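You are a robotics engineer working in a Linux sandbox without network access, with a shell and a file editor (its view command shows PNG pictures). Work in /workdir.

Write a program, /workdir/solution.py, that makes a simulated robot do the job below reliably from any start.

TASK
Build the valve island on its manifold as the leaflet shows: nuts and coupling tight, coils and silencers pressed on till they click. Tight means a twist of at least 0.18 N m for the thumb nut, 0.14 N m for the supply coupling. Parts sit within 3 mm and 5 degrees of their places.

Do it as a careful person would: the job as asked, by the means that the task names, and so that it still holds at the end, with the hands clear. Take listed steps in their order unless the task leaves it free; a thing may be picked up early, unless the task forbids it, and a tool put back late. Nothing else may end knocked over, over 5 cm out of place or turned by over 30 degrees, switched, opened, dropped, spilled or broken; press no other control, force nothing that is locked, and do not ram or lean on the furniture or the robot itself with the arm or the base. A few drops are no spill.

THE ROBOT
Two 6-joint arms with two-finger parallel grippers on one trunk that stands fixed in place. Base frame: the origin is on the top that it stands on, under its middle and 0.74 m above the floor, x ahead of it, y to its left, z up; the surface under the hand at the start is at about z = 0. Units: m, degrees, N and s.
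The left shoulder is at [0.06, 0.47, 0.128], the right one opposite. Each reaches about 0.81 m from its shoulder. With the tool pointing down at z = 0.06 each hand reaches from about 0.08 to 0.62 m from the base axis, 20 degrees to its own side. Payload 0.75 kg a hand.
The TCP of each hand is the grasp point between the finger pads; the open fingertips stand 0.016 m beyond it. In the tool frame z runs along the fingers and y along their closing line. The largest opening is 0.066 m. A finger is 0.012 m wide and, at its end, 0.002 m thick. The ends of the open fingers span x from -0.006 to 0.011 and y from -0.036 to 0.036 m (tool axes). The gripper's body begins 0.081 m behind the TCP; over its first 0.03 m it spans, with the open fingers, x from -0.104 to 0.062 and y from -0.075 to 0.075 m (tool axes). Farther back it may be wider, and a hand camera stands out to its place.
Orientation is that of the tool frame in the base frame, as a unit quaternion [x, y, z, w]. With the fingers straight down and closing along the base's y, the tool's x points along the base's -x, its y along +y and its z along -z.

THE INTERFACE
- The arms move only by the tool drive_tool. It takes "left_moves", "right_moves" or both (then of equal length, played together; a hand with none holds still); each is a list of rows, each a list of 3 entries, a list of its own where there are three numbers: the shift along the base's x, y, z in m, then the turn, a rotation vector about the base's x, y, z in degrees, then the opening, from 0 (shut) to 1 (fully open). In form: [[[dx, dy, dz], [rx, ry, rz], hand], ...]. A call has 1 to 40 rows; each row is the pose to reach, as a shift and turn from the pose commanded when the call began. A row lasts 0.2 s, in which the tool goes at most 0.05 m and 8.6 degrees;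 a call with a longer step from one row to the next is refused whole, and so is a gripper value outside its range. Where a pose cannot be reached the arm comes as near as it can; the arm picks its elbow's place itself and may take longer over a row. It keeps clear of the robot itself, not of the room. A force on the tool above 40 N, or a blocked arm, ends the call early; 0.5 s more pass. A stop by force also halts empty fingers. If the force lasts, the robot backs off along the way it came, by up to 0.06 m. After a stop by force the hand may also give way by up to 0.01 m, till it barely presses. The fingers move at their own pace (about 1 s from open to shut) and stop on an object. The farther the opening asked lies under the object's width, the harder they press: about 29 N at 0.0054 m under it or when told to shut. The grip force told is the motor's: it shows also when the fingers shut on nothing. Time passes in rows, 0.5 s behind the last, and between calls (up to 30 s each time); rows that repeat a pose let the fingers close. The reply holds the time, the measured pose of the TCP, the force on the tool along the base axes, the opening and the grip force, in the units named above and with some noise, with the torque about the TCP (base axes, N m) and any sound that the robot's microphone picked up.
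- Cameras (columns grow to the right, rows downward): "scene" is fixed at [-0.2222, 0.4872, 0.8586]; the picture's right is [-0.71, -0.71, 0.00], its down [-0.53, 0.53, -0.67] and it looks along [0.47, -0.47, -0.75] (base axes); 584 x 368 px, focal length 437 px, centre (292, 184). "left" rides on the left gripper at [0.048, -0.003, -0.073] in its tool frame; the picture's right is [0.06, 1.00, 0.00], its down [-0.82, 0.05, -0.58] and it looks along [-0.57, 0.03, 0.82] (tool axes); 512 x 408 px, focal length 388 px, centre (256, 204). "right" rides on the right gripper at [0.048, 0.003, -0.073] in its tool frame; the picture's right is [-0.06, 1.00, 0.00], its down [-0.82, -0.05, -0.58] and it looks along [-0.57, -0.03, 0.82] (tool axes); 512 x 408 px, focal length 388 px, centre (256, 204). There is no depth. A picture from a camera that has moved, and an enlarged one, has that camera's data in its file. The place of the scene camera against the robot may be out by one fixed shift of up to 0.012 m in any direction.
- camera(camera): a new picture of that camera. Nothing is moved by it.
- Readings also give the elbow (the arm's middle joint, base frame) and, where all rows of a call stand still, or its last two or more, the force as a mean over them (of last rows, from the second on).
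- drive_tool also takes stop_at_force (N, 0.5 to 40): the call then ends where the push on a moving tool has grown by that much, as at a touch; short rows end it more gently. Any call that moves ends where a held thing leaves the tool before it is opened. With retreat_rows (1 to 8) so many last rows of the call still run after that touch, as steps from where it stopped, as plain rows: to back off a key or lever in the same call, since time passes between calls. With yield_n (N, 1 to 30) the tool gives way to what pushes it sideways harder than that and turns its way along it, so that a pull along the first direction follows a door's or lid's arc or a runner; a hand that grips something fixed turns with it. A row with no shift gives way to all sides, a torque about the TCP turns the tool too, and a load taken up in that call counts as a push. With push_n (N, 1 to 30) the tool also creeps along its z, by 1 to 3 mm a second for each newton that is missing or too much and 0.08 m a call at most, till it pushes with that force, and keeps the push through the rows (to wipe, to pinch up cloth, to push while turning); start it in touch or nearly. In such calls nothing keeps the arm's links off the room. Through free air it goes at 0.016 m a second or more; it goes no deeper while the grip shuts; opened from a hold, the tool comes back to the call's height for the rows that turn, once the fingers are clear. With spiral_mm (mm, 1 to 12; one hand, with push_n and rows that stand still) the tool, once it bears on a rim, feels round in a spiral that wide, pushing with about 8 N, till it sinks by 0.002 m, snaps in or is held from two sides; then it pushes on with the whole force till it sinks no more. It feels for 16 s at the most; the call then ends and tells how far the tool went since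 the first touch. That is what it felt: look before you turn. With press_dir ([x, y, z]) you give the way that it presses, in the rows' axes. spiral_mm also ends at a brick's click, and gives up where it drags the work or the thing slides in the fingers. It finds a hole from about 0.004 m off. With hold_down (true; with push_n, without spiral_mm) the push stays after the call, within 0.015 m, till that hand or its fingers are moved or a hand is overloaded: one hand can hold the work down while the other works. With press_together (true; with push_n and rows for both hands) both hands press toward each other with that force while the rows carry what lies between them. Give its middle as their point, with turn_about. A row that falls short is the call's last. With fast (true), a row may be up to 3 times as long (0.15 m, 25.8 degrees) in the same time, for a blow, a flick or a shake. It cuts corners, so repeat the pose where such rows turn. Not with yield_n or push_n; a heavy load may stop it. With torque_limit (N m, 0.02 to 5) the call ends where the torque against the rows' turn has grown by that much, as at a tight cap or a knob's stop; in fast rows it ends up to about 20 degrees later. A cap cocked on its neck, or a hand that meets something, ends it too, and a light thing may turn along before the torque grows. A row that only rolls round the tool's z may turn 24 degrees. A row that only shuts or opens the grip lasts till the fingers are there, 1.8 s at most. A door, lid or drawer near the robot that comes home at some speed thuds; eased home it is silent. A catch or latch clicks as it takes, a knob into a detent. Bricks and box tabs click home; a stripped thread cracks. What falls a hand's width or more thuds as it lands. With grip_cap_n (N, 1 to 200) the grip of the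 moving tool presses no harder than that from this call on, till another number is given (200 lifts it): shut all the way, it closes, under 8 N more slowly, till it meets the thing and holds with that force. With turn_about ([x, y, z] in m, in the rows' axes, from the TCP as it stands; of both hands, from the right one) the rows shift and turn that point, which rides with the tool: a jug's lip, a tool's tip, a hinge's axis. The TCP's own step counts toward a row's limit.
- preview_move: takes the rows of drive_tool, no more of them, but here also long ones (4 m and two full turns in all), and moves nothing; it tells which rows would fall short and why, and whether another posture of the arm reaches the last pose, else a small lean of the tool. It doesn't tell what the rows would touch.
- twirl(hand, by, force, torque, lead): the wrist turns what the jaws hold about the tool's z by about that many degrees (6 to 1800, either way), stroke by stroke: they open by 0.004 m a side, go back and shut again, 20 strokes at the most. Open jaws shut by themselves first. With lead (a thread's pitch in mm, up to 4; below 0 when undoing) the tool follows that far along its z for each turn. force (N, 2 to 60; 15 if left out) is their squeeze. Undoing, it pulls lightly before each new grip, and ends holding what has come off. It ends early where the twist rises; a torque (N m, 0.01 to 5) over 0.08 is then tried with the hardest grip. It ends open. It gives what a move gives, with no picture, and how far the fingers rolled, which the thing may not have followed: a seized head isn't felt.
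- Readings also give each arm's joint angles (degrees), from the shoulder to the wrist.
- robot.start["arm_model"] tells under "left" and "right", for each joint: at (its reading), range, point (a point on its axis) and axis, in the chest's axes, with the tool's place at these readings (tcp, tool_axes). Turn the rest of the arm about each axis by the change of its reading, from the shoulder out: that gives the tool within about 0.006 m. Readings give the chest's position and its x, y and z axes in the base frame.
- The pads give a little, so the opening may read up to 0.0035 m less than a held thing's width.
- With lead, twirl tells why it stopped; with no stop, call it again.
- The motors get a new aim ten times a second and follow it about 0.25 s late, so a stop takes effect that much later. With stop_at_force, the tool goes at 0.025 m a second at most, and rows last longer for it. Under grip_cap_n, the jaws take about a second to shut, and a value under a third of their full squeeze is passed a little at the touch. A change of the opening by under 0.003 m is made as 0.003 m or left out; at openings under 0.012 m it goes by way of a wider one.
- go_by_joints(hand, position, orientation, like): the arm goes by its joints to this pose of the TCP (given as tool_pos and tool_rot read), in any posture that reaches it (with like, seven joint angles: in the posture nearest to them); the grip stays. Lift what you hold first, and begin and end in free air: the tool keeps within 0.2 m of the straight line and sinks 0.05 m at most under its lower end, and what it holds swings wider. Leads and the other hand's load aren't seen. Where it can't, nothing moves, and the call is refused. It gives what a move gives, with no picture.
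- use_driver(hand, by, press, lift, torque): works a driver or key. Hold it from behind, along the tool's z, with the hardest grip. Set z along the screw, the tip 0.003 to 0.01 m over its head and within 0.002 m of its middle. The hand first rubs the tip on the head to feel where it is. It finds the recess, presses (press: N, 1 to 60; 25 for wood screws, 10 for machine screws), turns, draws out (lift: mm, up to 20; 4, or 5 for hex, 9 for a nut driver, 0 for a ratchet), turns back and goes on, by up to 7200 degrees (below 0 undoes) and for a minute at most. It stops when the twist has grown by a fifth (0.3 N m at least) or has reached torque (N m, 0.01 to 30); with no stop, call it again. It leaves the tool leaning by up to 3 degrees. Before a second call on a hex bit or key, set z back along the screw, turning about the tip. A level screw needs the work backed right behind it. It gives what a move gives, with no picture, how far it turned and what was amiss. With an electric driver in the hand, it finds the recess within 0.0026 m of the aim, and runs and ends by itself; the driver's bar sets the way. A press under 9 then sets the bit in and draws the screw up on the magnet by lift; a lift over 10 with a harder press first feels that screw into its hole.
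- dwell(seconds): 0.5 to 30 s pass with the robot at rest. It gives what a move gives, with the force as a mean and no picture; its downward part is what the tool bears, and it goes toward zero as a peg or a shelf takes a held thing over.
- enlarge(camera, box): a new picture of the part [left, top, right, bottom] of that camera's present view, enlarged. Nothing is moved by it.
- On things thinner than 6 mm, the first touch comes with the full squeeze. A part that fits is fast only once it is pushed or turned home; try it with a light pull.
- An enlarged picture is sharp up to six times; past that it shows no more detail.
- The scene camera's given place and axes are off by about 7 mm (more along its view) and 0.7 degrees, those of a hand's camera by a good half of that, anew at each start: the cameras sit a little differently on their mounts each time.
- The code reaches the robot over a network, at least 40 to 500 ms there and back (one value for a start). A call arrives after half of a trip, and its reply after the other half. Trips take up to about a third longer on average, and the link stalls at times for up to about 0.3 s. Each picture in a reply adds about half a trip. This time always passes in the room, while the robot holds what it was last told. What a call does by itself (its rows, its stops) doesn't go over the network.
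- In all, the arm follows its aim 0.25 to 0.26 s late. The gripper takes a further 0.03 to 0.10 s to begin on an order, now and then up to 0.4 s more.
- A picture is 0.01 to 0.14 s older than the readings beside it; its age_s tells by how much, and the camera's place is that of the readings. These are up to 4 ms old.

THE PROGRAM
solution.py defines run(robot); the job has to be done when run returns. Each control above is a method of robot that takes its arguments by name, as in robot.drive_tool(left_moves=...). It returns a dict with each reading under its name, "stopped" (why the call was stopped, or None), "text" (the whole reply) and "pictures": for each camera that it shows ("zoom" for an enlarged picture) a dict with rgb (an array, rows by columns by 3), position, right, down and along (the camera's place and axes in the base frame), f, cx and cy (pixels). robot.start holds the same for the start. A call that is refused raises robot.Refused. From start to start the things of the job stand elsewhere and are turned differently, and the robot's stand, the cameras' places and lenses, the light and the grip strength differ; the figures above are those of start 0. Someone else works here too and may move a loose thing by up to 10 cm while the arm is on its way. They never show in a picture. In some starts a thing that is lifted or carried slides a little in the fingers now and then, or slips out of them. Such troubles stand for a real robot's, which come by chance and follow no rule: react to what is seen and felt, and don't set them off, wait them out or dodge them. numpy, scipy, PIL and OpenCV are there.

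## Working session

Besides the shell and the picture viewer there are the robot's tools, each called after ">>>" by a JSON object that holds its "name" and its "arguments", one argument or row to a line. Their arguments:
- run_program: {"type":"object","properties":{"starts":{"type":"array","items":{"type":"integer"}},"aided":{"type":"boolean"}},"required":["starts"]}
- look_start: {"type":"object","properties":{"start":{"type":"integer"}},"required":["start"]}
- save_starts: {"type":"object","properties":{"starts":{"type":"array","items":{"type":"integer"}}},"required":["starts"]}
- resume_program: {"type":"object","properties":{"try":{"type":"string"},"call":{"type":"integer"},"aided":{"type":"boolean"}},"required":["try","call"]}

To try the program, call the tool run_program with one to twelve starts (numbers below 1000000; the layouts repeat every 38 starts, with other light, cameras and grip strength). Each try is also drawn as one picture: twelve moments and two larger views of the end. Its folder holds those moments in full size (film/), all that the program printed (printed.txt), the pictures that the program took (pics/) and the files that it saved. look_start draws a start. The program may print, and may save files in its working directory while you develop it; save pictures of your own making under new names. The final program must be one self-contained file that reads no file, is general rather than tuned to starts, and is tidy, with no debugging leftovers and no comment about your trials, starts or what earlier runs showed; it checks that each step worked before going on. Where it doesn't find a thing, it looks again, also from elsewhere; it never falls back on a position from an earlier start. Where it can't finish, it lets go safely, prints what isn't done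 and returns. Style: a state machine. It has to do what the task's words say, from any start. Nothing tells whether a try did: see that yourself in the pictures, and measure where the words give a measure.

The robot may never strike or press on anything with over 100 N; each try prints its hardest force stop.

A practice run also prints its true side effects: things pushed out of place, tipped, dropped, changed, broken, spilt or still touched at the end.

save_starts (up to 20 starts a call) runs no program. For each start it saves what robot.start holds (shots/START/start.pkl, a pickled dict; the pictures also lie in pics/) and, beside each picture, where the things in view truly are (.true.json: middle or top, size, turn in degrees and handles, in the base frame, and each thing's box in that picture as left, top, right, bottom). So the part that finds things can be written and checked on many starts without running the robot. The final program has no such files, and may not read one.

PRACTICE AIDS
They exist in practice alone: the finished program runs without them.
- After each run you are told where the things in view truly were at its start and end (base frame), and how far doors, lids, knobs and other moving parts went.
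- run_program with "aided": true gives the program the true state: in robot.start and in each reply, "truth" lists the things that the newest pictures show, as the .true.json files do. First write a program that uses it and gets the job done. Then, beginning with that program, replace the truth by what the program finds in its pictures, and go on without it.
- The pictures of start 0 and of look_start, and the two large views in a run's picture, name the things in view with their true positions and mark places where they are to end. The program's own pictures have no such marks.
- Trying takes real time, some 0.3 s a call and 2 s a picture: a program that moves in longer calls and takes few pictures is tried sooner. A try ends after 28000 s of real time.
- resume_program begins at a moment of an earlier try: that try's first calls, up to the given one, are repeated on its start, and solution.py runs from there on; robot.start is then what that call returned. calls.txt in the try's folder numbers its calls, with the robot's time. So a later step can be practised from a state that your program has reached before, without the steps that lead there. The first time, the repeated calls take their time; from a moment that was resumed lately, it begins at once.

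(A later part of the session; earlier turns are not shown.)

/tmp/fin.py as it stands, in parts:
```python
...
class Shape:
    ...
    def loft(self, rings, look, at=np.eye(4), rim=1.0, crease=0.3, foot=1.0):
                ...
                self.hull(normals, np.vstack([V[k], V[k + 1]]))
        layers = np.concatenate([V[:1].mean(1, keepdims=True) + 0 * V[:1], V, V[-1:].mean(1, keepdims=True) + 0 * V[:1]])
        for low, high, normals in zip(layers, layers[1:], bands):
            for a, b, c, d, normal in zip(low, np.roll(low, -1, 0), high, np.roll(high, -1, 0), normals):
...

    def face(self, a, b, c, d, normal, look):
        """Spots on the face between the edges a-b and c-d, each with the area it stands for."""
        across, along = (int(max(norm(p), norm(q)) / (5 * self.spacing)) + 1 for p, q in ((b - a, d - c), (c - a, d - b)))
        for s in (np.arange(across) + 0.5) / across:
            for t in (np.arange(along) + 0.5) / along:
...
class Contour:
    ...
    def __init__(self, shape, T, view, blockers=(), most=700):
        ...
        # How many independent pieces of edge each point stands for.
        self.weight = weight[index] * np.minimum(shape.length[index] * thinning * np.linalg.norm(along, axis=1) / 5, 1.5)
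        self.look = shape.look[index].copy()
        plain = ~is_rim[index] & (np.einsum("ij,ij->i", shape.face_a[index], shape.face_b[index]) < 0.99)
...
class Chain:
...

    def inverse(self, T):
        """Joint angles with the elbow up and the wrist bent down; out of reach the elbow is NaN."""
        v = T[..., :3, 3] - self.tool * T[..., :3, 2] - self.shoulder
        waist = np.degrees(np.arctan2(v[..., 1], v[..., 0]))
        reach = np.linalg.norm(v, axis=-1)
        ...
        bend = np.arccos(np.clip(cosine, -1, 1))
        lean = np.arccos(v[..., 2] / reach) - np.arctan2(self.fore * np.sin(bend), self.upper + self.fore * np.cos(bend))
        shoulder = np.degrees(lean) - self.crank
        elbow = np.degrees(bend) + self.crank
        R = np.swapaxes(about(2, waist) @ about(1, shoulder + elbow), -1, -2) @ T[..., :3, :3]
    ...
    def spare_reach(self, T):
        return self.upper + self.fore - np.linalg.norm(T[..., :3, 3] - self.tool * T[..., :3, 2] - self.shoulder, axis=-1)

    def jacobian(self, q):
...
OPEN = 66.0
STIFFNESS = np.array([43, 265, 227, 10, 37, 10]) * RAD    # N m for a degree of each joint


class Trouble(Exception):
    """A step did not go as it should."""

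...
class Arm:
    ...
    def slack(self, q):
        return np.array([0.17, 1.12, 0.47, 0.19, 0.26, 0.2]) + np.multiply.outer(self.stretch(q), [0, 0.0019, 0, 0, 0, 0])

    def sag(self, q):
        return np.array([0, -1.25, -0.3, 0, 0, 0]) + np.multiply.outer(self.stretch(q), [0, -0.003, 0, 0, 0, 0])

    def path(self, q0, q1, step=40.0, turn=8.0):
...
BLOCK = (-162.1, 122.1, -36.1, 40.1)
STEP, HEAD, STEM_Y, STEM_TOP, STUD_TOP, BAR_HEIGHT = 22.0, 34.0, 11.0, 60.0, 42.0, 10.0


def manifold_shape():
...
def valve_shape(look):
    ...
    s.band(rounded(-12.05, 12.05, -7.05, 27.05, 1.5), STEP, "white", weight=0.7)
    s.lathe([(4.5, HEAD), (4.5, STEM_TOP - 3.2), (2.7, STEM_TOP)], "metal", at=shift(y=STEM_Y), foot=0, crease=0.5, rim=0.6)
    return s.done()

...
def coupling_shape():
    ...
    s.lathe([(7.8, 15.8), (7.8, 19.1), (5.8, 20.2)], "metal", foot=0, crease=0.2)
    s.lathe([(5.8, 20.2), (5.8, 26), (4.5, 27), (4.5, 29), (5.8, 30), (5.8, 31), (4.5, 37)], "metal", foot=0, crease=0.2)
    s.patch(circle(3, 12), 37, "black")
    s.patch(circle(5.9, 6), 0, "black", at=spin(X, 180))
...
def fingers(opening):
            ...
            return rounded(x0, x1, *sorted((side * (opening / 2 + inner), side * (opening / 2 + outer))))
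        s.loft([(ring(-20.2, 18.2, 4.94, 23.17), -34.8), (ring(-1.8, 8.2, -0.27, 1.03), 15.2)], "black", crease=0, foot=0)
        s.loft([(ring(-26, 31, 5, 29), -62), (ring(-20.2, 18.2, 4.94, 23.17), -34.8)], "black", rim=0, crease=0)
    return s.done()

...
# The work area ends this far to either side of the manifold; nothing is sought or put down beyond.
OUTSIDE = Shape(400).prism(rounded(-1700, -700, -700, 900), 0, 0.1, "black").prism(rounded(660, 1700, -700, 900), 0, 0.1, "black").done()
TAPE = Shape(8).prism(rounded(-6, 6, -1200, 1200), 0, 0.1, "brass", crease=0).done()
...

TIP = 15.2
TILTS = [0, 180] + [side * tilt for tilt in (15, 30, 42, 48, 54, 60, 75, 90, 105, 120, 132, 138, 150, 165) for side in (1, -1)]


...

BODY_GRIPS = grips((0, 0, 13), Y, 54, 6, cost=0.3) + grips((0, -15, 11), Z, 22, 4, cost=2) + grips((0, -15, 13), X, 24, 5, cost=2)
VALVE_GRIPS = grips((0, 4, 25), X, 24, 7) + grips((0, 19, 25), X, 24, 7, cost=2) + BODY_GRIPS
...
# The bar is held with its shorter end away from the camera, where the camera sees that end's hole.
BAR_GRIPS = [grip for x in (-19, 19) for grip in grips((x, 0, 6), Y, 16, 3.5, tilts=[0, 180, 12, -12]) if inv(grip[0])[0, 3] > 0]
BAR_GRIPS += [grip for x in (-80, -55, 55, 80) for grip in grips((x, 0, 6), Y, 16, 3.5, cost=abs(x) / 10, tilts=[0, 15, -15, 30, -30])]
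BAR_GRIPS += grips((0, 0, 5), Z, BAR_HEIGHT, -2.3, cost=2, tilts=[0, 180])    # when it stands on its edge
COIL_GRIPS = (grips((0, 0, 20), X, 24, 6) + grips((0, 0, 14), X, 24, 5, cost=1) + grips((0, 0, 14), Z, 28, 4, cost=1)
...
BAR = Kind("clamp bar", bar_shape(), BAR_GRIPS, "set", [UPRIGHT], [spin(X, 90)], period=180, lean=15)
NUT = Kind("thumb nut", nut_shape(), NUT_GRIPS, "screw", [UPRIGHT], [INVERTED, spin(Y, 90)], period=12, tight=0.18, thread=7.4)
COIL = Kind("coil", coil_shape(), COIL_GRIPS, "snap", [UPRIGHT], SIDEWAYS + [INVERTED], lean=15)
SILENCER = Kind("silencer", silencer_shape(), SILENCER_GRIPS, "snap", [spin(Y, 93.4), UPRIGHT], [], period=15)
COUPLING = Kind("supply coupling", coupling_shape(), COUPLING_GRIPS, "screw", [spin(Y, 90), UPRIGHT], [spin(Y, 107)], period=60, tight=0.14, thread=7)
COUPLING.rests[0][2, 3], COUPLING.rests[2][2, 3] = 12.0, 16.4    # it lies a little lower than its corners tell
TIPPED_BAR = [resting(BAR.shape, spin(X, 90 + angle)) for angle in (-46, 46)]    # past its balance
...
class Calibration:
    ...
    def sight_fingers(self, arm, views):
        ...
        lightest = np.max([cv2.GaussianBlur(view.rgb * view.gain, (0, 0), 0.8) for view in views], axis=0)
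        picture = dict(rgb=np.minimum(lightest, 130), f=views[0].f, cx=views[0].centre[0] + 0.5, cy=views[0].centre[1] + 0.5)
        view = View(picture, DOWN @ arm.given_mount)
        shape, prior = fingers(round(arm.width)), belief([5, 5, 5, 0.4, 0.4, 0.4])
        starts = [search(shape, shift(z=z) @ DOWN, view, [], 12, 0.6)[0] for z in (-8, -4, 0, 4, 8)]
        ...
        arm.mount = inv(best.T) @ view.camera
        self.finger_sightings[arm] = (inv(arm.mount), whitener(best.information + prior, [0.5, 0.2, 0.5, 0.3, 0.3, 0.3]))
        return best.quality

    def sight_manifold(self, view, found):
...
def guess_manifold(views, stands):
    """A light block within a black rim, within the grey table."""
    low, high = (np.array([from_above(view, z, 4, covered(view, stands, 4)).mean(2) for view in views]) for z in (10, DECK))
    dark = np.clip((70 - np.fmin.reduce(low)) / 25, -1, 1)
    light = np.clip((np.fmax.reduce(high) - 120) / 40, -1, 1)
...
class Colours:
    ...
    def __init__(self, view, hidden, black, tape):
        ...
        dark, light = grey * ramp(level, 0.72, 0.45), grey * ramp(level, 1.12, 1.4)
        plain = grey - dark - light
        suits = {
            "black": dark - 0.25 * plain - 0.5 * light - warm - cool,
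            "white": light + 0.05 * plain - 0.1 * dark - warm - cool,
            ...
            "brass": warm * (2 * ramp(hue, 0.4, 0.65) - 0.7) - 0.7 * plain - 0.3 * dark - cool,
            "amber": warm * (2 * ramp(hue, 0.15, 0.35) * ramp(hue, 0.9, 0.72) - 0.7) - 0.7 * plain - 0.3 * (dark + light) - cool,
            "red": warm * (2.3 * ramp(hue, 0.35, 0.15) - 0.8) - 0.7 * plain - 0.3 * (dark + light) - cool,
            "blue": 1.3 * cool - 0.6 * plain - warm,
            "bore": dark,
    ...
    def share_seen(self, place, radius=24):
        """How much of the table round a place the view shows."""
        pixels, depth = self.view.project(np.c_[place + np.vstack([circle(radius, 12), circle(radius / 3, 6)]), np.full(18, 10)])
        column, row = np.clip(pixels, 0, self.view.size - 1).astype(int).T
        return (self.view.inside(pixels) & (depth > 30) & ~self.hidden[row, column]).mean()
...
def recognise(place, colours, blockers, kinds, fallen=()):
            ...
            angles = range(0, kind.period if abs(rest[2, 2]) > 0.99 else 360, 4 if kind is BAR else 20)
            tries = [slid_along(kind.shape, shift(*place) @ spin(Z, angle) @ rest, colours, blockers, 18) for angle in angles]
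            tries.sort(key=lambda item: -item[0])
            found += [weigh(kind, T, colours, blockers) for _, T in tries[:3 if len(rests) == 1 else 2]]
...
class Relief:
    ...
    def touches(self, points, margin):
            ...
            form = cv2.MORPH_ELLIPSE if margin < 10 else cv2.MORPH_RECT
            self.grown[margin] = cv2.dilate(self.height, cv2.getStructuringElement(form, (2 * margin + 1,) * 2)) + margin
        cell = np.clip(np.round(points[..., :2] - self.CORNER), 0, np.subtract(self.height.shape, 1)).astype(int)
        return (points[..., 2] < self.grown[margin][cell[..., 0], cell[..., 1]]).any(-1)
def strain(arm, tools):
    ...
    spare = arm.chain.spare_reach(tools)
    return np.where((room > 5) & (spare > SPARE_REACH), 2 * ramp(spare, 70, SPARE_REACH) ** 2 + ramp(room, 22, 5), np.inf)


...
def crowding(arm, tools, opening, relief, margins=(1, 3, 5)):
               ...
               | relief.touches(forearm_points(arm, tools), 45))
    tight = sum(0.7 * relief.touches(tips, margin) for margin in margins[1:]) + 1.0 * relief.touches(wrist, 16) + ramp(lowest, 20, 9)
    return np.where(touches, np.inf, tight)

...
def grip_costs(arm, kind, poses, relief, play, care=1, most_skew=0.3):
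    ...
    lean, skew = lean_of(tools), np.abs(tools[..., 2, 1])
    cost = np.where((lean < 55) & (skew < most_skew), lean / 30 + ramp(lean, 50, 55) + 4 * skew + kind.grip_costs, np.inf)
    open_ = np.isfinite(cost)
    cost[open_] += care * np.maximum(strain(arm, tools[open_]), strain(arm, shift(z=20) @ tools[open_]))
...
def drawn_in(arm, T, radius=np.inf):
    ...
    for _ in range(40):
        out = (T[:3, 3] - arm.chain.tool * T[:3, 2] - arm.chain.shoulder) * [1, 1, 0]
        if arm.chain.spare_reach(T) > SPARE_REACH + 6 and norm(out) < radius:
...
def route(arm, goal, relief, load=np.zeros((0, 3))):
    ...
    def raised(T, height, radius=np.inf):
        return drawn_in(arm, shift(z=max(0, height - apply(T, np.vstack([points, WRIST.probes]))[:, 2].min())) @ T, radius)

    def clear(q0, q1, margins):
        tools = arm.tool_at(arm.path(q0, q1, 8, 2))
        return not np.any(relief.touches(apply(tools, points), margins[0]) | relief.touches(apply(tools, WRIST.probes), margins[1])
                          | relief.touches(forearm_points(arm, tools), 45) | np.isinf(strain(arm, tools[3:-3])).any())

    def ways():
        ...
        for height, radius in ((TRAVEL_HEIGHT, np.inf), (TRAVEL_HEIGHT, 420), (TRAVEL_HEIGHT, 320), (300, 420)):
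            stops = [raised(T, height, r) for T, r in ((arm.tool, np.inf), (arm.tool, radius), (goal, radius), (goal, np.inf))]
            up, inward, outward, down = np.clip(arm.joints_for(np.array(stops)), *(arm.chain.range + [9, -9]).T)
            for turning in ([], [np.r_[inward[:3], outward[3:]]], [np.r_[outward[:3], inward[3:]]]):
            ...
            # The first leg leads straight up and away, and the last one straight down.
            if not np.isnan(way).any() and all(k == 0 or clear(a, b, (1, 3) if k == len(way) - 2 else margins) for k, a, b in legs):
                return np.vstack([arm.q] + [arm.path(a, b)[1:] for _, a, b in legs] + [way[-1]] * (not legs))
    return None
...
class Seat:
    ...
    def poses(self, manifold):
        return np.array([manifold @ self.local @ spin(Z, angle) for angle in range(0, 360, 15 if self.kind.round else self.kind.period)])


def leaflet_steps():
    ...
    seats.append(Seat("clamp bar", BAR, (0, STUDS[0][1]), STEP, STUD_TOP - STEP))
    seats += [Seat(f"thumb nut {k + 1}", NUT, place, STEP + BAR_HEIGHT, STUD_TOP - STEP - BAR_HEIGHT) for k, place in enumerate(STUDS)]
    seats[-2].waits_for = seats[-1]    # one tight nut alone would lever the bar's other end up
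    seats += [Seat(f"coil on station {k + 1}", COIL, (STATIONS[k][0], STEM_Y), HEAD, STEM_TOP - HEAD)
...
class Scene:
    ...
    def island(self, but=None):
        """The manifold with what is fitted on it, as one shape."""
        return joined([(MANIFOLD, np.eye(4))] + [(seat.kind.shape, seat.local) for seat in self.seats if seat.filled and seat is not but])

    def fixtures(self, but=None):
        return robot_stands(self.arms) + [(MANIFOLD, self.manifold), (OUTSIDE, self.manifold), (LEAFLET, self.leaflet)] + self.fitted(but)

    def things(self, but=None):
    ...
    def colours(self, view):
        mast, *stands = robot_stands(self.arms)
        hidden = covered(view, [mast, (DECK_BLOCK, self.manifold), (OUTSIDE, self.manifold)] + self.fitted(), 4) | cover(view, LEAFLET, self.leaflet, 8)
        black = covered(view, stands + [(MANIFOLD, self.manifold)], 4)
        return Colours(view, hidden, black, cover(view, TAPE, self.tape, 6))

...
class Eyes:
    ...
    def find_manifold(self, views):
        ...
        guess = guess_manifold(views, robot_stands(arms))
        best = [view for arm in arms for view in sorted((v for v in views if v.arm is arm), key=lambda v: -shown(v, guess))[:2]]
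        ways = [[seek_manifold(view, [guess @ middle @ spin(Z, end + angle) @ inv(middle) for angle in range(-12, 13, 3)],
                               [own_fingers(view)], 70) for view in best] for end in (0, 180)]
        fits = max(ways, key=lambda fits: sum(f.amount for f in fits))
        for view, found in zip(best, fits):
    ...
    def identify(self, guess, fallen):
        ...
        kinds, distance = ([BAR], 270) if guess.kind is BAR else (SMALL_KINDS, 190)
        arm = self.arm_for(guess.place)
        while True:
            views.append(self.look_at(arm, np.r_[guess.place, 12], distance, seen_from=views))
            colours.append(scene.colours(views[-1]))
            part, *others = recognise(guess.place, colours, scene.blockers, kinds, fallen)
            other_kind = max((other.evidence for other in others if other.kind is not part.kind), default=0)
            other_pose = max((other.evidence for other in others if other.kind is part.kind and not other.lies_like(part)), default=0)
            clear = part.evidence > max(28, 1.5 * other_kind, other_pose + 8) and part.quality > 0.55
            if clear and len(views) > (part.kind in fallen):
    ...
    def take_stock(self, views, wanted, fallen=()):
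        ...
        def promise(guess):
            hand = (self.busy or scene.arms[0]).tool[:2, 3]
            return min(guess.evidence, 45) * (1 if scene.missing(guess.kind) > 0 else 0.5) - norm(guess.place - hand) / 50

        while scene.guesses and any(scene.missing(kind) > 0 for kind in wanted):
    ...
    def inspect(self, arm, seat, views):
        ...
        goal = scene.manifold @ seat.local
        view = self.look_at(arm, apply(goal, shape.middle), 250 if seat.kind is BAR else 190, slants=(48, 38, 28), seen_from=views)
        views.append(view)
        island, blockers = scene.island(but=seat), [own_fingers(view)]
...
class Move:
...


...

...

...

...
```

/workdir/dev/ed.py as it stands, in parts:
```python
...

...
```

```bash
cd /workdir/dev; rm -rf src_pre; cp -r ../src src_pre; python3 - <<'E'
from ed import *
S=[
('b_shape','''        layers = np.concatenate([V[:1].mean(1, keepdims=True) + 0 * V[:1], V, V[-1:].mean(1, keepdims=True) + 0 * V[:1]])
''','''        middles = np.broadcast_to(V.mean(1, keepdims=True), V.shape)
        layers = np.concatenate([middles[:1], V, middles[-1:]])
'''),
('b_shape','''        across, along = (int(max(norm(p), norm(q)) / (5 * self.spacing)) + 1 for p, q in ((b - a, d - c), (c - a, d - b)))
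''','''        across = int(max(norm(b - a), norm(d - c)) / (5 * self.spacing)) + 1
        along = int(max(norm(c - a), norm(d - b)) / (5 * self.spacing)) + 1
'''),
('c_fit','''        self.weight = weight[index] * np.minimum(shape.length[index] * thinning * np.linalg.norm(along, axis=1) / 5, 1.5)
''','''        pieces = shape.length[index] * thinning * np.linalg.norm(along, axis=1) / 5
        self.weight = weight[index] * np.minimum(pieces, 1.5)
'''),
('d_chain','''        lean = np.arccos(v[..., 2] / reach) - np.arctan2(self.fore * np.sin(bend), self.upper + self.fore * np.cos(bend))
        shoulder = np.degrees(lean) - self.crank
''','''        rise = np.arctan2(self.fore * np.sin(bend), self.upper + self.fore * np.cos(bend))
        shoulder = np.degrees(np.arccos(v[..., 2] / reach) - rise) - self.crank
'''),
('d_chain','''        return self.upper + self.fore - np.linalg.norm(T[..., :3, 3] - self.tool * T[..., :3, 2] - self.shoulder, axis=-1)
''','''        return self.upper + self.fore - np.linalg.norm(self.to_wrist(T), axis=-1)
'''),
('d_chain','''    def inverse(self, T):''','''    def to_wrist(self, T):
        """The way from the shoulder to the wrist, for poses of the tool."""
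        return T[..., :3, 3] - self.tool * T[..., :3, 2] - self.shoulder

    def inverse(self, T):'''),
('d_chain','''        v = T[..., :3, 3] - self.tool * T[..., :3, 2] - self.shoulder
''','''        v = self.to_wrist(T)
'''),
('j_plan','''(T[:3, 3] - arm.chain.tool * T[:3, 2] - arm.chain.shoulder) * [1, 1, 0]''','''arm.chain.to_wrist(T) * [1, 1, 0]'''),
('e_arm','''        return np.array([0.17, 1.12, 0.47, 0.19, 0.26, 0.2]) + np.multiply.outer(self.stretch(q), [0, 0.0019, 0, 0, 0, 0])
''','''        return SLACK[0] + np.multiply.outer(self.stretch(q), SLACK[1])
'''),
('e_arm','''        return np.array([0, -1.25, -0.3, 0, 0, 0]) + np.multiply.outer(self.stretch(q), [0, -0.003, 0, 0, 0, 0])
''','''        return SAG[0] + np.multiply.outer(self.stretch(q), SAG[1])
'''),
('e_arm','''# N m for a degree of each joint
''','''# N m for a degree of each joint
# Each joint's slack and its sag under the arm's weight: at a middling stretch, and for each mm more.
SLACK = np.array([[0.17, 1.12, 0.47, 0.19, 0.26, 0.2], [0, 0.0019, 0, 0, 0, 0]])
SAG = np.array([[0, -1.25, -0.3, 0, 0, 0], [0, -0.003, 0, 0, 0, 0]])
'''),
('f_things','''    s.lathe([(4.5, HEAD), (4.5, STEM_TOP - 3.2), (2.7, STEM_TOP)], "metal", at=shift(y=STEM_Y), foot=0, crease=0.5, rim=0.6)
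''','''    stem = [(4.5, HEAD), (4.5, STEM_TOP - 3.2), (2.7, STEM_TOP)]
    s.lathe(stem, "metal", at=shift(y=STEM_Y), foot=0, crease=0.5, rim=0.6)
'''),
('f_things','''    s.lathe([(5.8, 20.2), (5.8, 26), (4.5, 27), (4.5, 29), (5.8, 30), (5.8, 31), (4.5, 37)], "metal", foot=0, crease=0.2)
''','''    nipple = [(5.8, 20.2), (5.8, 26), (4.5, 27), (4.5, 29), (5.8, 30), (5.8, 31), (4.5, 37)]
    s.lathe(nipple, "metal", foot=0, crease=0.2)
'''),
('f_things','''        s.loft([(ring(-20.2, 18.2, 4.94, 23.17), -34.8), (ring(-1.8, 8.2, -0.27, 1.03), 15.2)], "black", crease=0, foot=0)
        s.loft([(ring(-26, 31, 5, 29), -62), (ring(-20.2, 18.2, 4.94, 23.17), -34.8)], "black", rim=0, crease=0)
''','''        knuckle = ring(-20.2, 18.2, 4.94, 23.17), -34.8
        s.loft([knuckle, (ring(-1.8, 8.2, -0.27, 1.03), TIP)], "black", crease=0, foot=0)
        s.loft([(ring(-26, 31, 5, 29), -62), knuckle], "black", rim=0, crease=0)
'''),
('f_things','''BAR_HEIGHT = 22.0, 34.0, 11.0, 60.0, 42.0, 10.0
''','''BAR_HEIGHT = 22.0, 34.0, 11.0, 60.0, 42.0, 10.0
TIP = 15.2    # how far the fingertips stand beyond the TCP
'''),
('f_zkinds','TIP = 15.2\n',''),
('f_things','''OUTSIDE = Shape(400).prism(rounded(-1700, -700, -700, 900), 0, 0.1, "black").prism(rounded(660, 1700, -700, 900), 0, 0.1, "black").done()''',
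'''OUTSIDE = (Shape(400).prism(rounded(-1700, -700, -700, 900), 0, 0.1, "black")
           .prism(rounded(660, 1700, -700, 900), 0, 0.1, "black").done())'''),
('f_zkinds','''TILTS = [0, 180] + [side * tilt for tilt in (15, 30, 42, 48, 54, 60, 75, 90, 105, 120, 132, 138, 150, 165) for side in (1, -1)]''',
'''TILTS = [0, 180] + [side * tilt for tilt in (15, 30, 42, 48, 54, 60, 75, 90, 105, 120, 132, 138, 150, 165)
                    for side in (1, -1)]'''),
('f_zkinds','''BODY_GRIPS = grips((0, 0, 13), Y, 54, 6, cost=0.3) + grips((0, -15, 11), Z, 22, 4, cost=2) + grips((0, -15, 13), X, 24, 5, cost=2)''',
'''BODY_GRIPS = (grips((0, 0, 13), Y, 54, 6, cost=0.3) + grips((0, -15, 11), Z, 22, 4, cost=2)
              + grips((0, -15, 13), X, 24, 5, cost=2))'''),
('f_zkinds','''tilts=[0, 180, 12, -12]) if inv(grip[0])[0, 3] > 0]''','''tilts=[0, 180, 12, -12])
             if inv(grip[0])[0, 3] > 0]'''),
('f_zkinds','''BAR_GRIPS += [grip for x in (-80, -55, 55, 80) for grip''','''BAR_GRIPS += [grip for x in (-80, -55, 55, 80)
              for grip'''),
('f_zkinds','''[INVERTED, spin(Y, 90)], period=12''','''[INVERTED, spin(Y, 90)],
           period=12'''),
('f_zkinds','''[spin(Y, 107)], period=60''','''[spin(Y, 107)],
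                period=60'''),
('g_calib','''        picture = dict(rgb=np.minimum(lightest, 130), f=views[0].f, cx=views[0].centre[0] + 0.5, cy=views[0].centre[1] + 0.5)
        view = View(picture, DOWN @ arm.given_mount)
''','''        cx, cy = views[0].centre + 0.5
        view = View(dict(rgb=np.minimum(lightest, 130), f=views[0].f, cx=cx, cy=cy), DOWN @ arm.given_mount)
'''),
('g_calib','''        self.finger_sightings[arm] = (inv(arm.mount), whitener(best.information + prior, [0.5, 0.2, 0.5, 0.3, 0.3, 0.3]))
        return best.quality
''','''        scale = whitener(best.information + prior, [0.5, 0.2, 0.5, 0.3, 0.3, 0.3])
        self.finger_sightings[arm] = inv(arm.mount), scale
'''),
('h_map','''.mean(2) for view in views]) for z in (10, DECK))''','''.mean(2) for view in views])
                 for z in (10, DECK))'''),
('i_parts','''            "amber": warm * (2 * ramp(hue, 0.15, 0.35) * ramp(hue, 0.9, 0.72) - 0.7) - 0.7 * plain - 0.3 * (dark + light) - cool,
            "red": warm * (2.3 * ramp(hue, 0.35, 0.15) - 0.8) - 0.7 * plain - 0.3 * (dark + light) - cool,
''','''            "amber": warm * (2 * ramp(hue, 0.15, 0.35) * ramp(hue, 0.9, 0.72) - 0.7) - not_warm,
            "red": warm * (2.3 * ramp(hue, 0.35, 0.15) - 0.8) - not_warm,
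'''),
('i_parts','''        plain = grey - dark - light
''','''        plain = grey - dark - light
        not_warm = 0.7 * plain + 0.3 * (dark + light) + cool
'''),
('i_parts','''        pixels, depth = self.view.project(np.c_[place + np.vstack([circle(radius, 12), circle(radius / 3, 6)]), np.full(18, 10)])
''','''        around = place + np.vstack([circle(radius, 12), circle(radius / 3, 6)])
        pixels, depth = self.view.project(np.c_[around, np.full(len(around), 10)])
'''),
('i_parts','''            tries = [slid_along(kind.shape, shift(*place) @ spin(Z, angle) @ rest, colours, blockers, 18) for angle in angles]
''','''            tries = [slid_along(kind.shape, place_on_table(*place, angle) @ rest, colours, blockers, 18)
                     for angle in angles]
'''),
('j_plan','''            self.grown[margin] = cv2.dilate(self.height, cv2.getStructuringElement(form, (2 * margin + 1,) * 2)) + margin
''','''            reach = cv2.getStructuringElement(form, (2 * margin + 1,) * 2)
            self.grown[margin] = cv2.dilate(self.height, reach) + margin
'''),
('j_plan','''    return np.where((room > 5) & (spare > SPARE_REACH), 2 * ramp(spare, 70, SPARE_REACH) ** 2 + ramp(room, 22, 5), np.inf)
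''','''    cost = 2 * ramp(spare, 70, SPARE_REACH) ** 2 + ramp(room, 22, 5)
    return np.where((room > 5) & (spare > SPARE_REACH), cost, np.inf)
'''),
('j_plan','''    tight = sum(0.7 * relief.touches(tips, margin) for margin in margins[1:]) + 1.0 * relief.touches(wrist, 16) + ramp(lowest, 20, 9)
''','''    tight = (sum(0.7 * relief.touches(tips, margin) for margin in margins[1:])
             + 1.0 * relief.touches(wrist, 16) + ramp(lowest, 20, 9))
'''),
('j_plan','''    cost = np.where((lean < 55) & (skew < most_skew), lean / 30 + ramp(lean, 50, 55) + 4 * skew + kind.grip_costs, np.inf)
''','''    cost = lean / 30 + ramp(lean, 50, 55) + 4 * skew + kind.grip_costs
    cost[(lean >= 55) | (skew >= most_skew)] = np.inf
'''),
('j_plan','''        return drawn_in(arm, shift(z=max(0, height - apply(T, np.vstack([points, WRIST.probes]))[:, 2].min())) @ T, radius)
''','''        lowest = apply(T, np.vstack([points, WRIST.probes]))[:, 2].min()
        return drawn_in(arm, shift(z=max(0, height - lowest)) @ T, radius)
'''),
('j_plan','''        return not np.any(relief.touches(apply(tools, points), margins[0]) | relief.touches(apply(tools, WRIST.probes), margins[1])
''','''        return not np.any(relief.touches(apply(tools, points), margins[0])
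                          | relief.touches(apply(tools, WRIST.probes), margins[1])
'''),
('j_plan','''            stops = [raised(T, height, r) for T, r in ((arm.tool, np.inf), (arm.tool, radius), (goal, radius), (goal, np.inf))]
''','''            stops = [raised(arm.tool, height), raised(arm.tool, height, radius),
                     raised(goal, height, radius), raised(goal, height)]
'''),
('j_plan','''            if not np.isnan(way).any() and all(k == 0 or clear(a, b, (1, 3) if k == len(way) - 2 else margins) for k, a, b in legs):
''','''            if not np.isnan(way).any() and all(clear(a, b, (1, 3) if k == len(way) - 2 else margins)
                                               for k, a, b in legs if k > 0):
'''),
('k_scene','''        return np.array([manifold @ self.local @ spin(Z, angle) for angle in range(0, 360, 15 if self.kind.round else self.kind.period)])
''','''        angles = range(0, 360, 15 if self.kind.round else self.kind.period)
        return np.array([manifold @ self.local @ spin(Z, angle) for angle in angles])
'''),
('k_scene','''STUD_TOP - STEP - BAR_HEIGHT) for k, place in enumerate(STUDS)]''','''STUD_TOP - STEP - BAR_HEIGHT)
              for k, place in enumerate(STUDS)]'''),
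('k_scene','''        return joined([(MANIFOLD, np.eye(4))] + [(seat.kind.shape, seat.local) for seat in self.seats if seat.filled and seat is not but])
''','''        return joined([(MANIFOLD, np.eye(4))] + [(shape, inv(self.manifold) @ T) for shape, T in self.fitted(but)])
'''),
('k_scene','''        return robot_stands(self.arms) + [(MANIFOLD, self.manifold), (OUTSIDE, self.manifold), (LEAFLET, self.leaflet)] + self.fitted(but)
''','''        standing = [(MANIFOLD, self.manifold), (OUTSIDE, self.manifold), (LEAFLET, self.leaflet)]
        return robot_stands(self.arms) + standing + self.fitted(but)
'''),
('k_scene','''self.fitted(), 4) | cover(view, LEAFLET, self.leaflet, 8)
''','''self.fitted(), 4)
        hidden |= cover(view, LEAFLET, self.leaflet, 8)
'''),
('l_look','''        best = [view for arm in arms for view in sorted((v for v in views if v.arm is arm), key=lambda v: -shown(v, guess))[:2]]
        ways = [[seek_manifold(view, [guess @ middle @ spin(Z, end + angle) @ inv(middle) for angle in range(-12, 13, 3)],
                               [own_fingers(view)], 70) for view in best] for end in (0, 180)]
''','''        ranked = sorted(views, key=lambda view: -shown(view, guess))
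        best = [view for arm in arms for view in [v for v in ranked if v.arm is arm][:2]]
        ways = []
        for end in (0, 180):
            guesses = [guess @ middle @ spin(Z, end + angle) @ inv(middle) for angle in range(-12, 13, 3)]
            ways.append([seek_manifold(view, guesses, [own_fingers(view)], 70) for view in best])
'''),
('l_look','''if other.kind is part.kind and not other.lies_like(part)), default=0)''','''if other.kind is part.kind and not other.lies_like(part)),
                             default=0)'''),
('l_look','''            return min(guess.evidence, 45) * (1 if scene.missing(guess.kind) > 0 else 0.5) - norm(guess.place - hand) / 50
''','''            need = 1 if scene.missing(guess.kind) > 0 else 0.5
            return min(guess.evidence, 45) * need - norm(guess.place - hand) / 50
'''),
('l_look','''        view = self.look_at(arm, apply(goal, shape.middle), 250 if seat.kind is BAR else 190, slants=(48, 38, 28), seen_from=views)
''','''        distance = 250 if seat.kind is BAR else 190
        view = self.look_at(arm, apply(goal, shape.middle), distance, slants=(48, 38, 28), seen_from=views)
'''),
('l_look','''        found = fit(island, scene.manifold, [view], as_seen(view, scene.manifold, 3, 1), blockers + [(shape, goal, 3)], (5, 3, 1.5, 0.7))
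''','''        prior = as_seen(view, scene.manifold, 3, 1)
        found = fit(island, scene.manifold, [view], prior, blockers + [(shape, goal, 3)], (5, 3, 1.5, 0.7))
'''),
('l_look','''        turns = {COUPLING: [spin(Z, angle) for angle in range(0, 60, 15)], BAR: [spin(Y, angle) for angle in range(-6, 7, 2)]}
        starts = [goal @ shift(z=z) @ turn for z in np.arange(0, seat.entry + 3, 3) for turn in turns.get(seat.kind, [UPRIGHT])]
''','''        turns = {COUPLING: [spin(Z, angle) for angle in range(0, 60, 15)],
                 BAR: [spin(Y, angle) for angle in range(-6, 7, 2)]}.get(seat.kind, [UPRIGHT])
        starts = [goal @ shift(z=z) @ turn for z in np.arange(0, seat.entry + 3, 3) for turn in turns]
'''),
('m_moves','''        self.cost, self.part, self.arm, self.grip, self.play, self.goal, self.relay = cost, part, arm, grip, play, goal, relay
''','''        self.cost, self.part, self.goal, self.relay = cost, part, goal, relay
        self.arm, self.grip, self.play = arm, grip, play
'''),
('m_moves','''play)[:, 0] + cost for play, cost in zip(PICK_PLAYS, PICK_COSTS)])''','''play)[:, 0] + cost
                          for play, cost in zip(PICK_PLAYS, PICK_COSTS)])'''),
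('m_moves','''            moves.append(Move(total.min(), self.part, self.arms[a], grip, PICK_PLAYS[picks[:, a, grip].argmin()], poses[goal], relay))
''','''            play = PICK_PLAYS[picks[:, a, grip].argmin()]
            moves.append(Move(total.min(), self.part, self.arms[a], grip, play, poses[goal], relay))
'''),
('n_hand','''        rise = apply(part.T, self.kind.shape.corners)[:, 2].max() + 12 - apply(grasp, fingers(round(arm.opening)).corners)[:, 2].min()
''','''        top = apply(part.T, self.kind.shape.corners)[:, 2].max()
        rise = top + 12 - apply(grasp, fingers(round(arm.opening)).corners)[:, 2].min()
'''),
('n_hand','''        free = np.isfinite(strain(arm, way_back) + crowding(arm, way_back, arm.opening, self.scene.relief(but=part))).all()
''','''        relief = self.scene.relief(but=part)
        free = np.isfinite(strain(arm, way_back) + crowding(arm, way_back, arm.opening, relief)).all()
'''),
('n_hand','''        found = fit(self.kind.shape, part.T, [view], on_table(part.T, 1.5, 0.5), self.scene.blockers(view)[:1 if part.perched else None])
''','''        blockers = [own_fingers(view)] if part.perched else self.scene.blockers(view)
        found = fit(self.kind.shape, part.T, [view], on_table(part.T, 1.5, 0.5), blockers)
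'''),
('n_hand','''        slid = max((fitted([4, 0.5, 4, 1, 5, 1], (5, 3) + reaches, swing) for swing in (range(-9, 10, 3) if self.kind is BAR else [0])),
                   key=lambda found: found.amount)
''','''        swings = range(-9, 10, 3) if self.kind is BAR else [0]
        slid = max((fitted([4, 0.5, 4, 1, 5, 1], (5, 3) + reaches, swing) for swing in swings), key=lambda f: f.amount)
'''),
('n_hand','''        found = max((fit(island, manifold, [view], prior, blockers, wider + (1.2, 0.6)) for wider in ((4, 2.5), (1.2,))),
                    key=lambda found: found.amount)
''','''        fits = [fit(island, manifold, [view], prior, blockers, wider + (1.2, 0.6)) for wider in ((4, 2.5), (1.2,))]
        found = max(fits, key=lambda f: f.amount)
'''),
('o_fit','''            self.measure_held(self.arm.enlarge(view, apply(self.part_pose, self.kind.shape.corners), 1.1), (1.2, 0.6, 0.35))
''','''            close = self.arm.enlarge(view, apply(self.part_pose, self.kind.shape.corners), 1.1)
            self.measure_held(close, (1.2, 0.6, 0.35))
'''),
('o_fit','''        arm = self.arm
        before = self.error()[2]
        self.bear(-5)
        note('pulled', self.error()[2] - before, self.error(), arm.reply[arm.name + '_force'])''','''        before = self.error()[2]
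        self.bear(-5)
        note('pulled', self.error()[2] - before, self.error())'''),
('p_job','''    # ValueError: a fit or a path came to nothing''','''    # ValueError: a fit or a path failed'''),
('p_job','''            seated = norm(error[:2]) < 2 and -3 < error[2] < (1.4 if seat.kind is NUT else 1.8) and norm(error[3:5]) < 3.5
''','''            highest = 1.4 if seat.kind is NUT else 1.8
            seated = norm(error[:2]) < 2 and -3 < error[2] < highest and norm(error[3:5]) < 3.5
'''),
]
for s in S: sub(*s)
E
cd ..; python3 final.py /tmp/fin.py; awk 'length>120{print length": "$0}' /tmp/fin.py; cd dev; python3 reg.py '040_start26'; python3 - <<'E'
from lay import *
note=lambda *a:None
import glob
sc=layout(24)
new=[(lambda m:(m.arm.name,m.grip,round(m.cost,3),m.relay))(Moves(sc,s,[p for p in sc.loose if p.kind is s.kind][0]).best()) for s in sc.seats[:6]]
g={}
for f in sorted(glob.glob('/workdir/dev/src_pre/*.py')): exec(compile(open(f).read(),f,'exec'),g)
print(new)
for a,b in ((MANIFOLD,g['MANIFOLD']),(COUPLING.shape,g['COUPLING'].shape),(fingers(30),g['fingers'](30)),(SILVER.shape,g['SILVER'].shape)): print(np.allclose(a.spots,b.spots),np.allclose(a.point,b.point),end=' ')
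a=sc.arms[0]; q=np.array([10,20,80,5,70,30.]); print(a.chain.inverse(a.chain.forward(q)).round(3),a.slack(q),a.sag(q))
E
```

```text
2495 lines; longest 123 ; over 120: 1
123:             other_pose = max((other.evidence for other in others if other.kind is part.kind and not other.lies_like(part)),
040_26 man 1 leaf 1 tape -0 14 missed [] 39s
[('left', np.int64(0), np.float64(3.6), True), ('right', np.int64(2), np.float64(2.23), False), ('left', np.int64(120), np.float64(4.207), True), ('left', np.int64(0), np.float64(3.388), True), ('left', np.int64(4), np.float64(3.0), True), ('right', np.int64(6), np.float64(0.0), False)]
True True True True True True True True [10. 20. 80.  5. 70. 30.] [0.17 1.13 0.47 0.19 0.26 0.2 ] [ 0.   -1.26 -0.3   0.    0.    0.  ]
```

```bash
cd /workdir && ls && ls src && grep -n "other_pose = max" -A3 -B6 src/l_look.py && cat build.sh
```

```text
build.sh
dev
final.py
pics
runs
shots
solution.py
src
start0
a_geom.py
b_shape.py
c_fit.py
d_chain.py
e_arm.py
f_things.py
f_zkinds.py
g_calib.py
h_map.py
i_parts.py
j_plan.py
k_scene.py
l_look.py
m_moves.py
n_hand.py
o_fit.py
p_job.py
152-        arm = self.arm_for(guess.place)
153-        while True:
154-            views.append(self.look_at(arm, np.r_[guess.place, 12], distance, seen_from=views))
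155-            colours.append(scene.colours(views[-1]))
156-            part, *others = recognise(guess.place, colours, scene.blockers, kinds, fallen)
157-            other_kind = max((other.evidence for other in others if other.kind is not part.kind), default=0)
158:            other_pose = max((other.evidence for other in others if other.kind is part.kind and not other.lies_like(part)),
159-                             default=0)
160-            note('identify', guess.place, part.kind.name, part.evidence, part.quality, part.solidity, other_kind, other_pose, 'up', part.T[2, :3], true_part(part.kind, part.place))
161-            keep('check', kind=part.kind.name, T=part.T, camera=views[-1].camera, place=guess.place, mount=arm.mount, width=arm.width, n=len(views))
#!/bin/bash
# usage: build.sh [experiment file] [snapshot.pkl] -> development build
cd /workdir
{ cat $(ls src/*.py) $1
  if [ -n "$2" ]; then python3 -c "
import base64,zlib;print('import base64,zlib,pickle\nSNAP=pickle.loads(zlib.decompress(base64.b64decode(%r)))'%base64.b64encode(zlib.compress(open('$2','rb').read())))"; else echo "SNAP=None"; fi
  cat dev/shim.py; } > solution.py
python3 -c "import ast;ast.parse(open('solution.py').read())"
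```

```bash
cd /workdir && python3 - <<'E'
import re
p='src/l_look.py'
s=open(p).read()
a='''            other_pose = max((other.evidence for other in others if other.kind is part.kind and not other.lies_like(part)),
                             default=0)
'''
b='''            other_pose = max((other.evidence for other in others
                              if other.kind is part.kind and not other.lies_like(part)), default=0)
'''
assert a in s
open(p,'w').write(s.replace(a,b))
E
python3 final.py /tmp/fin.py; awk 'length>120' /tmp/fin.py | head; ./build.sh "" && wc -l solution.py; cat dev/shim.py | head -80
```

```text
2495 lines; longest 120 ; over 120: 0
2612 solution.py


import pickle, time, traceback
class LogRobot:
    def __init__(s,robot):
        s._r=robot; s.Refused=robot.Refused; s.start=robot.start; s._log=[]; s._last={}; s._rec('start',{},robot.start,0); s._notes=open('notes.txt','w')
    def _rec(s,name,kw,r,dt):
        e={k:v for k,v in r.items() if k!='pictures'}
        e['pictures']={c:{k:v for k,v in p.items() if k!='rgb'} for c,p in r.get('pictures',{}).items()}
        s._last.update({h:np.array(r[h+'_tool_pos']) for h in('left','right') if h+'_tool_pos' in r})
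        s._log.append(dict(name=name,kw=kw,r=e,dt=dt,extra=[]))
    def __getattr__(s,name):
        f=getattr(s._r,name)
        def call(**kw):
            t=time.time(); r=f(**kw); s._rec(name,kw,r,time.time()-t); return r
        return call
    def _save(s):
        pickle.dump(s._log,open('log.pkl','wb')); s._notes.flush()
LOG=[None]
def _fmt(x):
    if isinstance(x,(float,np.floating)): return '%.2f'%x
    if isinstance(x,(list,tuple)): return '('+' '.join(_fmt(y) for y in x)+')'
    if isinstance(x,np.ndarray): return '['+' '.join(_fmt(y) for y in x)+']'
    return str(x)
def note(*a):
    print(len(LOG[0]._log)-1+BASE[0],*[_fmt(x) for x in a],file=LOG[0]._notes)
def keep(tag,**d): LOG[0]._log[-1]['extra'].append((tag,d))
BASE=[0]
_KINDS={k.name:k for k in SMALL_KINDS+[BAR]}
def snapshot(eyes,tag=''):
    sc=eyes.scene; cal=sc.calibration
    d=dict(call=len(LOG[0]._log)-1+BASE[0],busy=eyes.busy and eyes.busy.name,manifold=cal.manifold,leaflet=sc.leaflet,tape=sc.tape,
      arms={a.name:{k:v for k,v in vars(a).items() if k not in('robot','chain','reply')} for a in sc.arms},
      chains={a.name:vars(a.chain) for a in sc.arms},
      fs={a.name:v for a,v in cal.finger_sightings.items()},sight=[(s[0].name,)+s[1:] for s in cal.sightings],
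      seats=[{k:(v and 1 if k=="waits_for" else v) for k,v in vars(s).items() if k!="kind"} for s in sc.seats],
      loose=[dict(vars(p),kind=p.kind.name,barred=set()) for p in sc.loose])
    pickle.dump(d,open('snap_%d.pkl'%d['call'],'wb')); note('SNAP',tag); LOG[0]._save()
def restore(robot,d):
    arms=[]
    for n,v in d['arms'].items():
        a=Arm.__new__(Arm); vars(a).update(v); a.robot=robot; a.chain=Chain.__new__(Chain); vars(a.chain).update(d['chains'][n]); a.chain.range[4,0]=10; arms.append(a)
    A={a.name:a for a in arms}; sc=Scene(arms); cal=sc.calibration
    cal.manifold=d['manifold']; sc.leaflet=d['leaflet']; sc.tape=d.get('tape'); cal.finger_sightings={A[n]:v for n,v in d['fs'].items()}; cal.sightings=[(A[s[0]],)+s[1:] for s in d['sight']]
    for s,v in zip(sc.seats,d['seats']): vars(s).update({k:x for k,x in v.items() if k not in('local','entry','name')})
    for s in sc.seats: s.attempts=0
    sc.seats[5].waits_for=None if d["seats"][5].get("waits_for",1) is None else sc.seats[6]
    for v in d['loose']:
        p=Part(_KINDS[v['kind']],v['T']); vars(p).update({k:x for k,x in v.items() if k!='kind'}); sc.loose.append(p)
    BASE[0]=d['call']
    if LOG[0]: LOG[0]._log[0]['base']=d['call']
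    return sc,A.get(d['busy'])
NAMES={'silver air valve':'silver valve','red air valve':'red valve','solenoid coil':'coil','exhaust silencer':'silencer'}
def truth_note(kind,high=0.045):
    for t in LOG[0]._log[-1]['r'].get('truth',[]):
        if NAMES.get(t['name'],t['name'])==kind.name and t['centre'][2]>high and min(norm(np.array(t['centre'][:2])-LOG[0]._last[h][:2]) for h in LOG[0]._last)<0.09+(high==0): note('   TRUE',np.array(t['centre'])*1000,t['yaw'],t['tilt'])
def true_part(kind,place):
    ts=[t for t in LOG[0]._log[-1]['r'].get('truth',[]) if t['name']!='leaflet']
    if not ts: return ''
    t=min(ts,key=lambda t:norm(np.array(t['centre'][:2])*1000-place))
    return 'TRUE %s d%.0f z%.0f yaw%.0f tilt%.0f'%(NAMES.get(t['name'],t['name'])[:6],norm(np.array(t['centre'][:2])*1000-place),t['centre'][2]*1000,t['yaw'],t['tilt'])
def resumed(robot):
    job=Job.__new__(Job); job.robot=robot; job.scene,busy=restore(robot,SNAP); job.eyes=Eyes(job.scene); job.eyes.busy=busy
    job.seat=job.move=job.hand=job.last_place=None; job.fallen=set(); job.surveys=1; job.troubles=0
    for a in job.scene.arms: a.clicked=False
    return job
if SNAP and 'EXPERIMENT' not in globals():
    def run(robot):
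        job=resumed(robot); job.run(job.choose)
_run=run
def run(robot):
    LOG[0]=r=LogRobot(robot)
    try: _run(r)
    except Exception:
        print(traceback.format_exc()[-1200:])
    finally: r._save()
```

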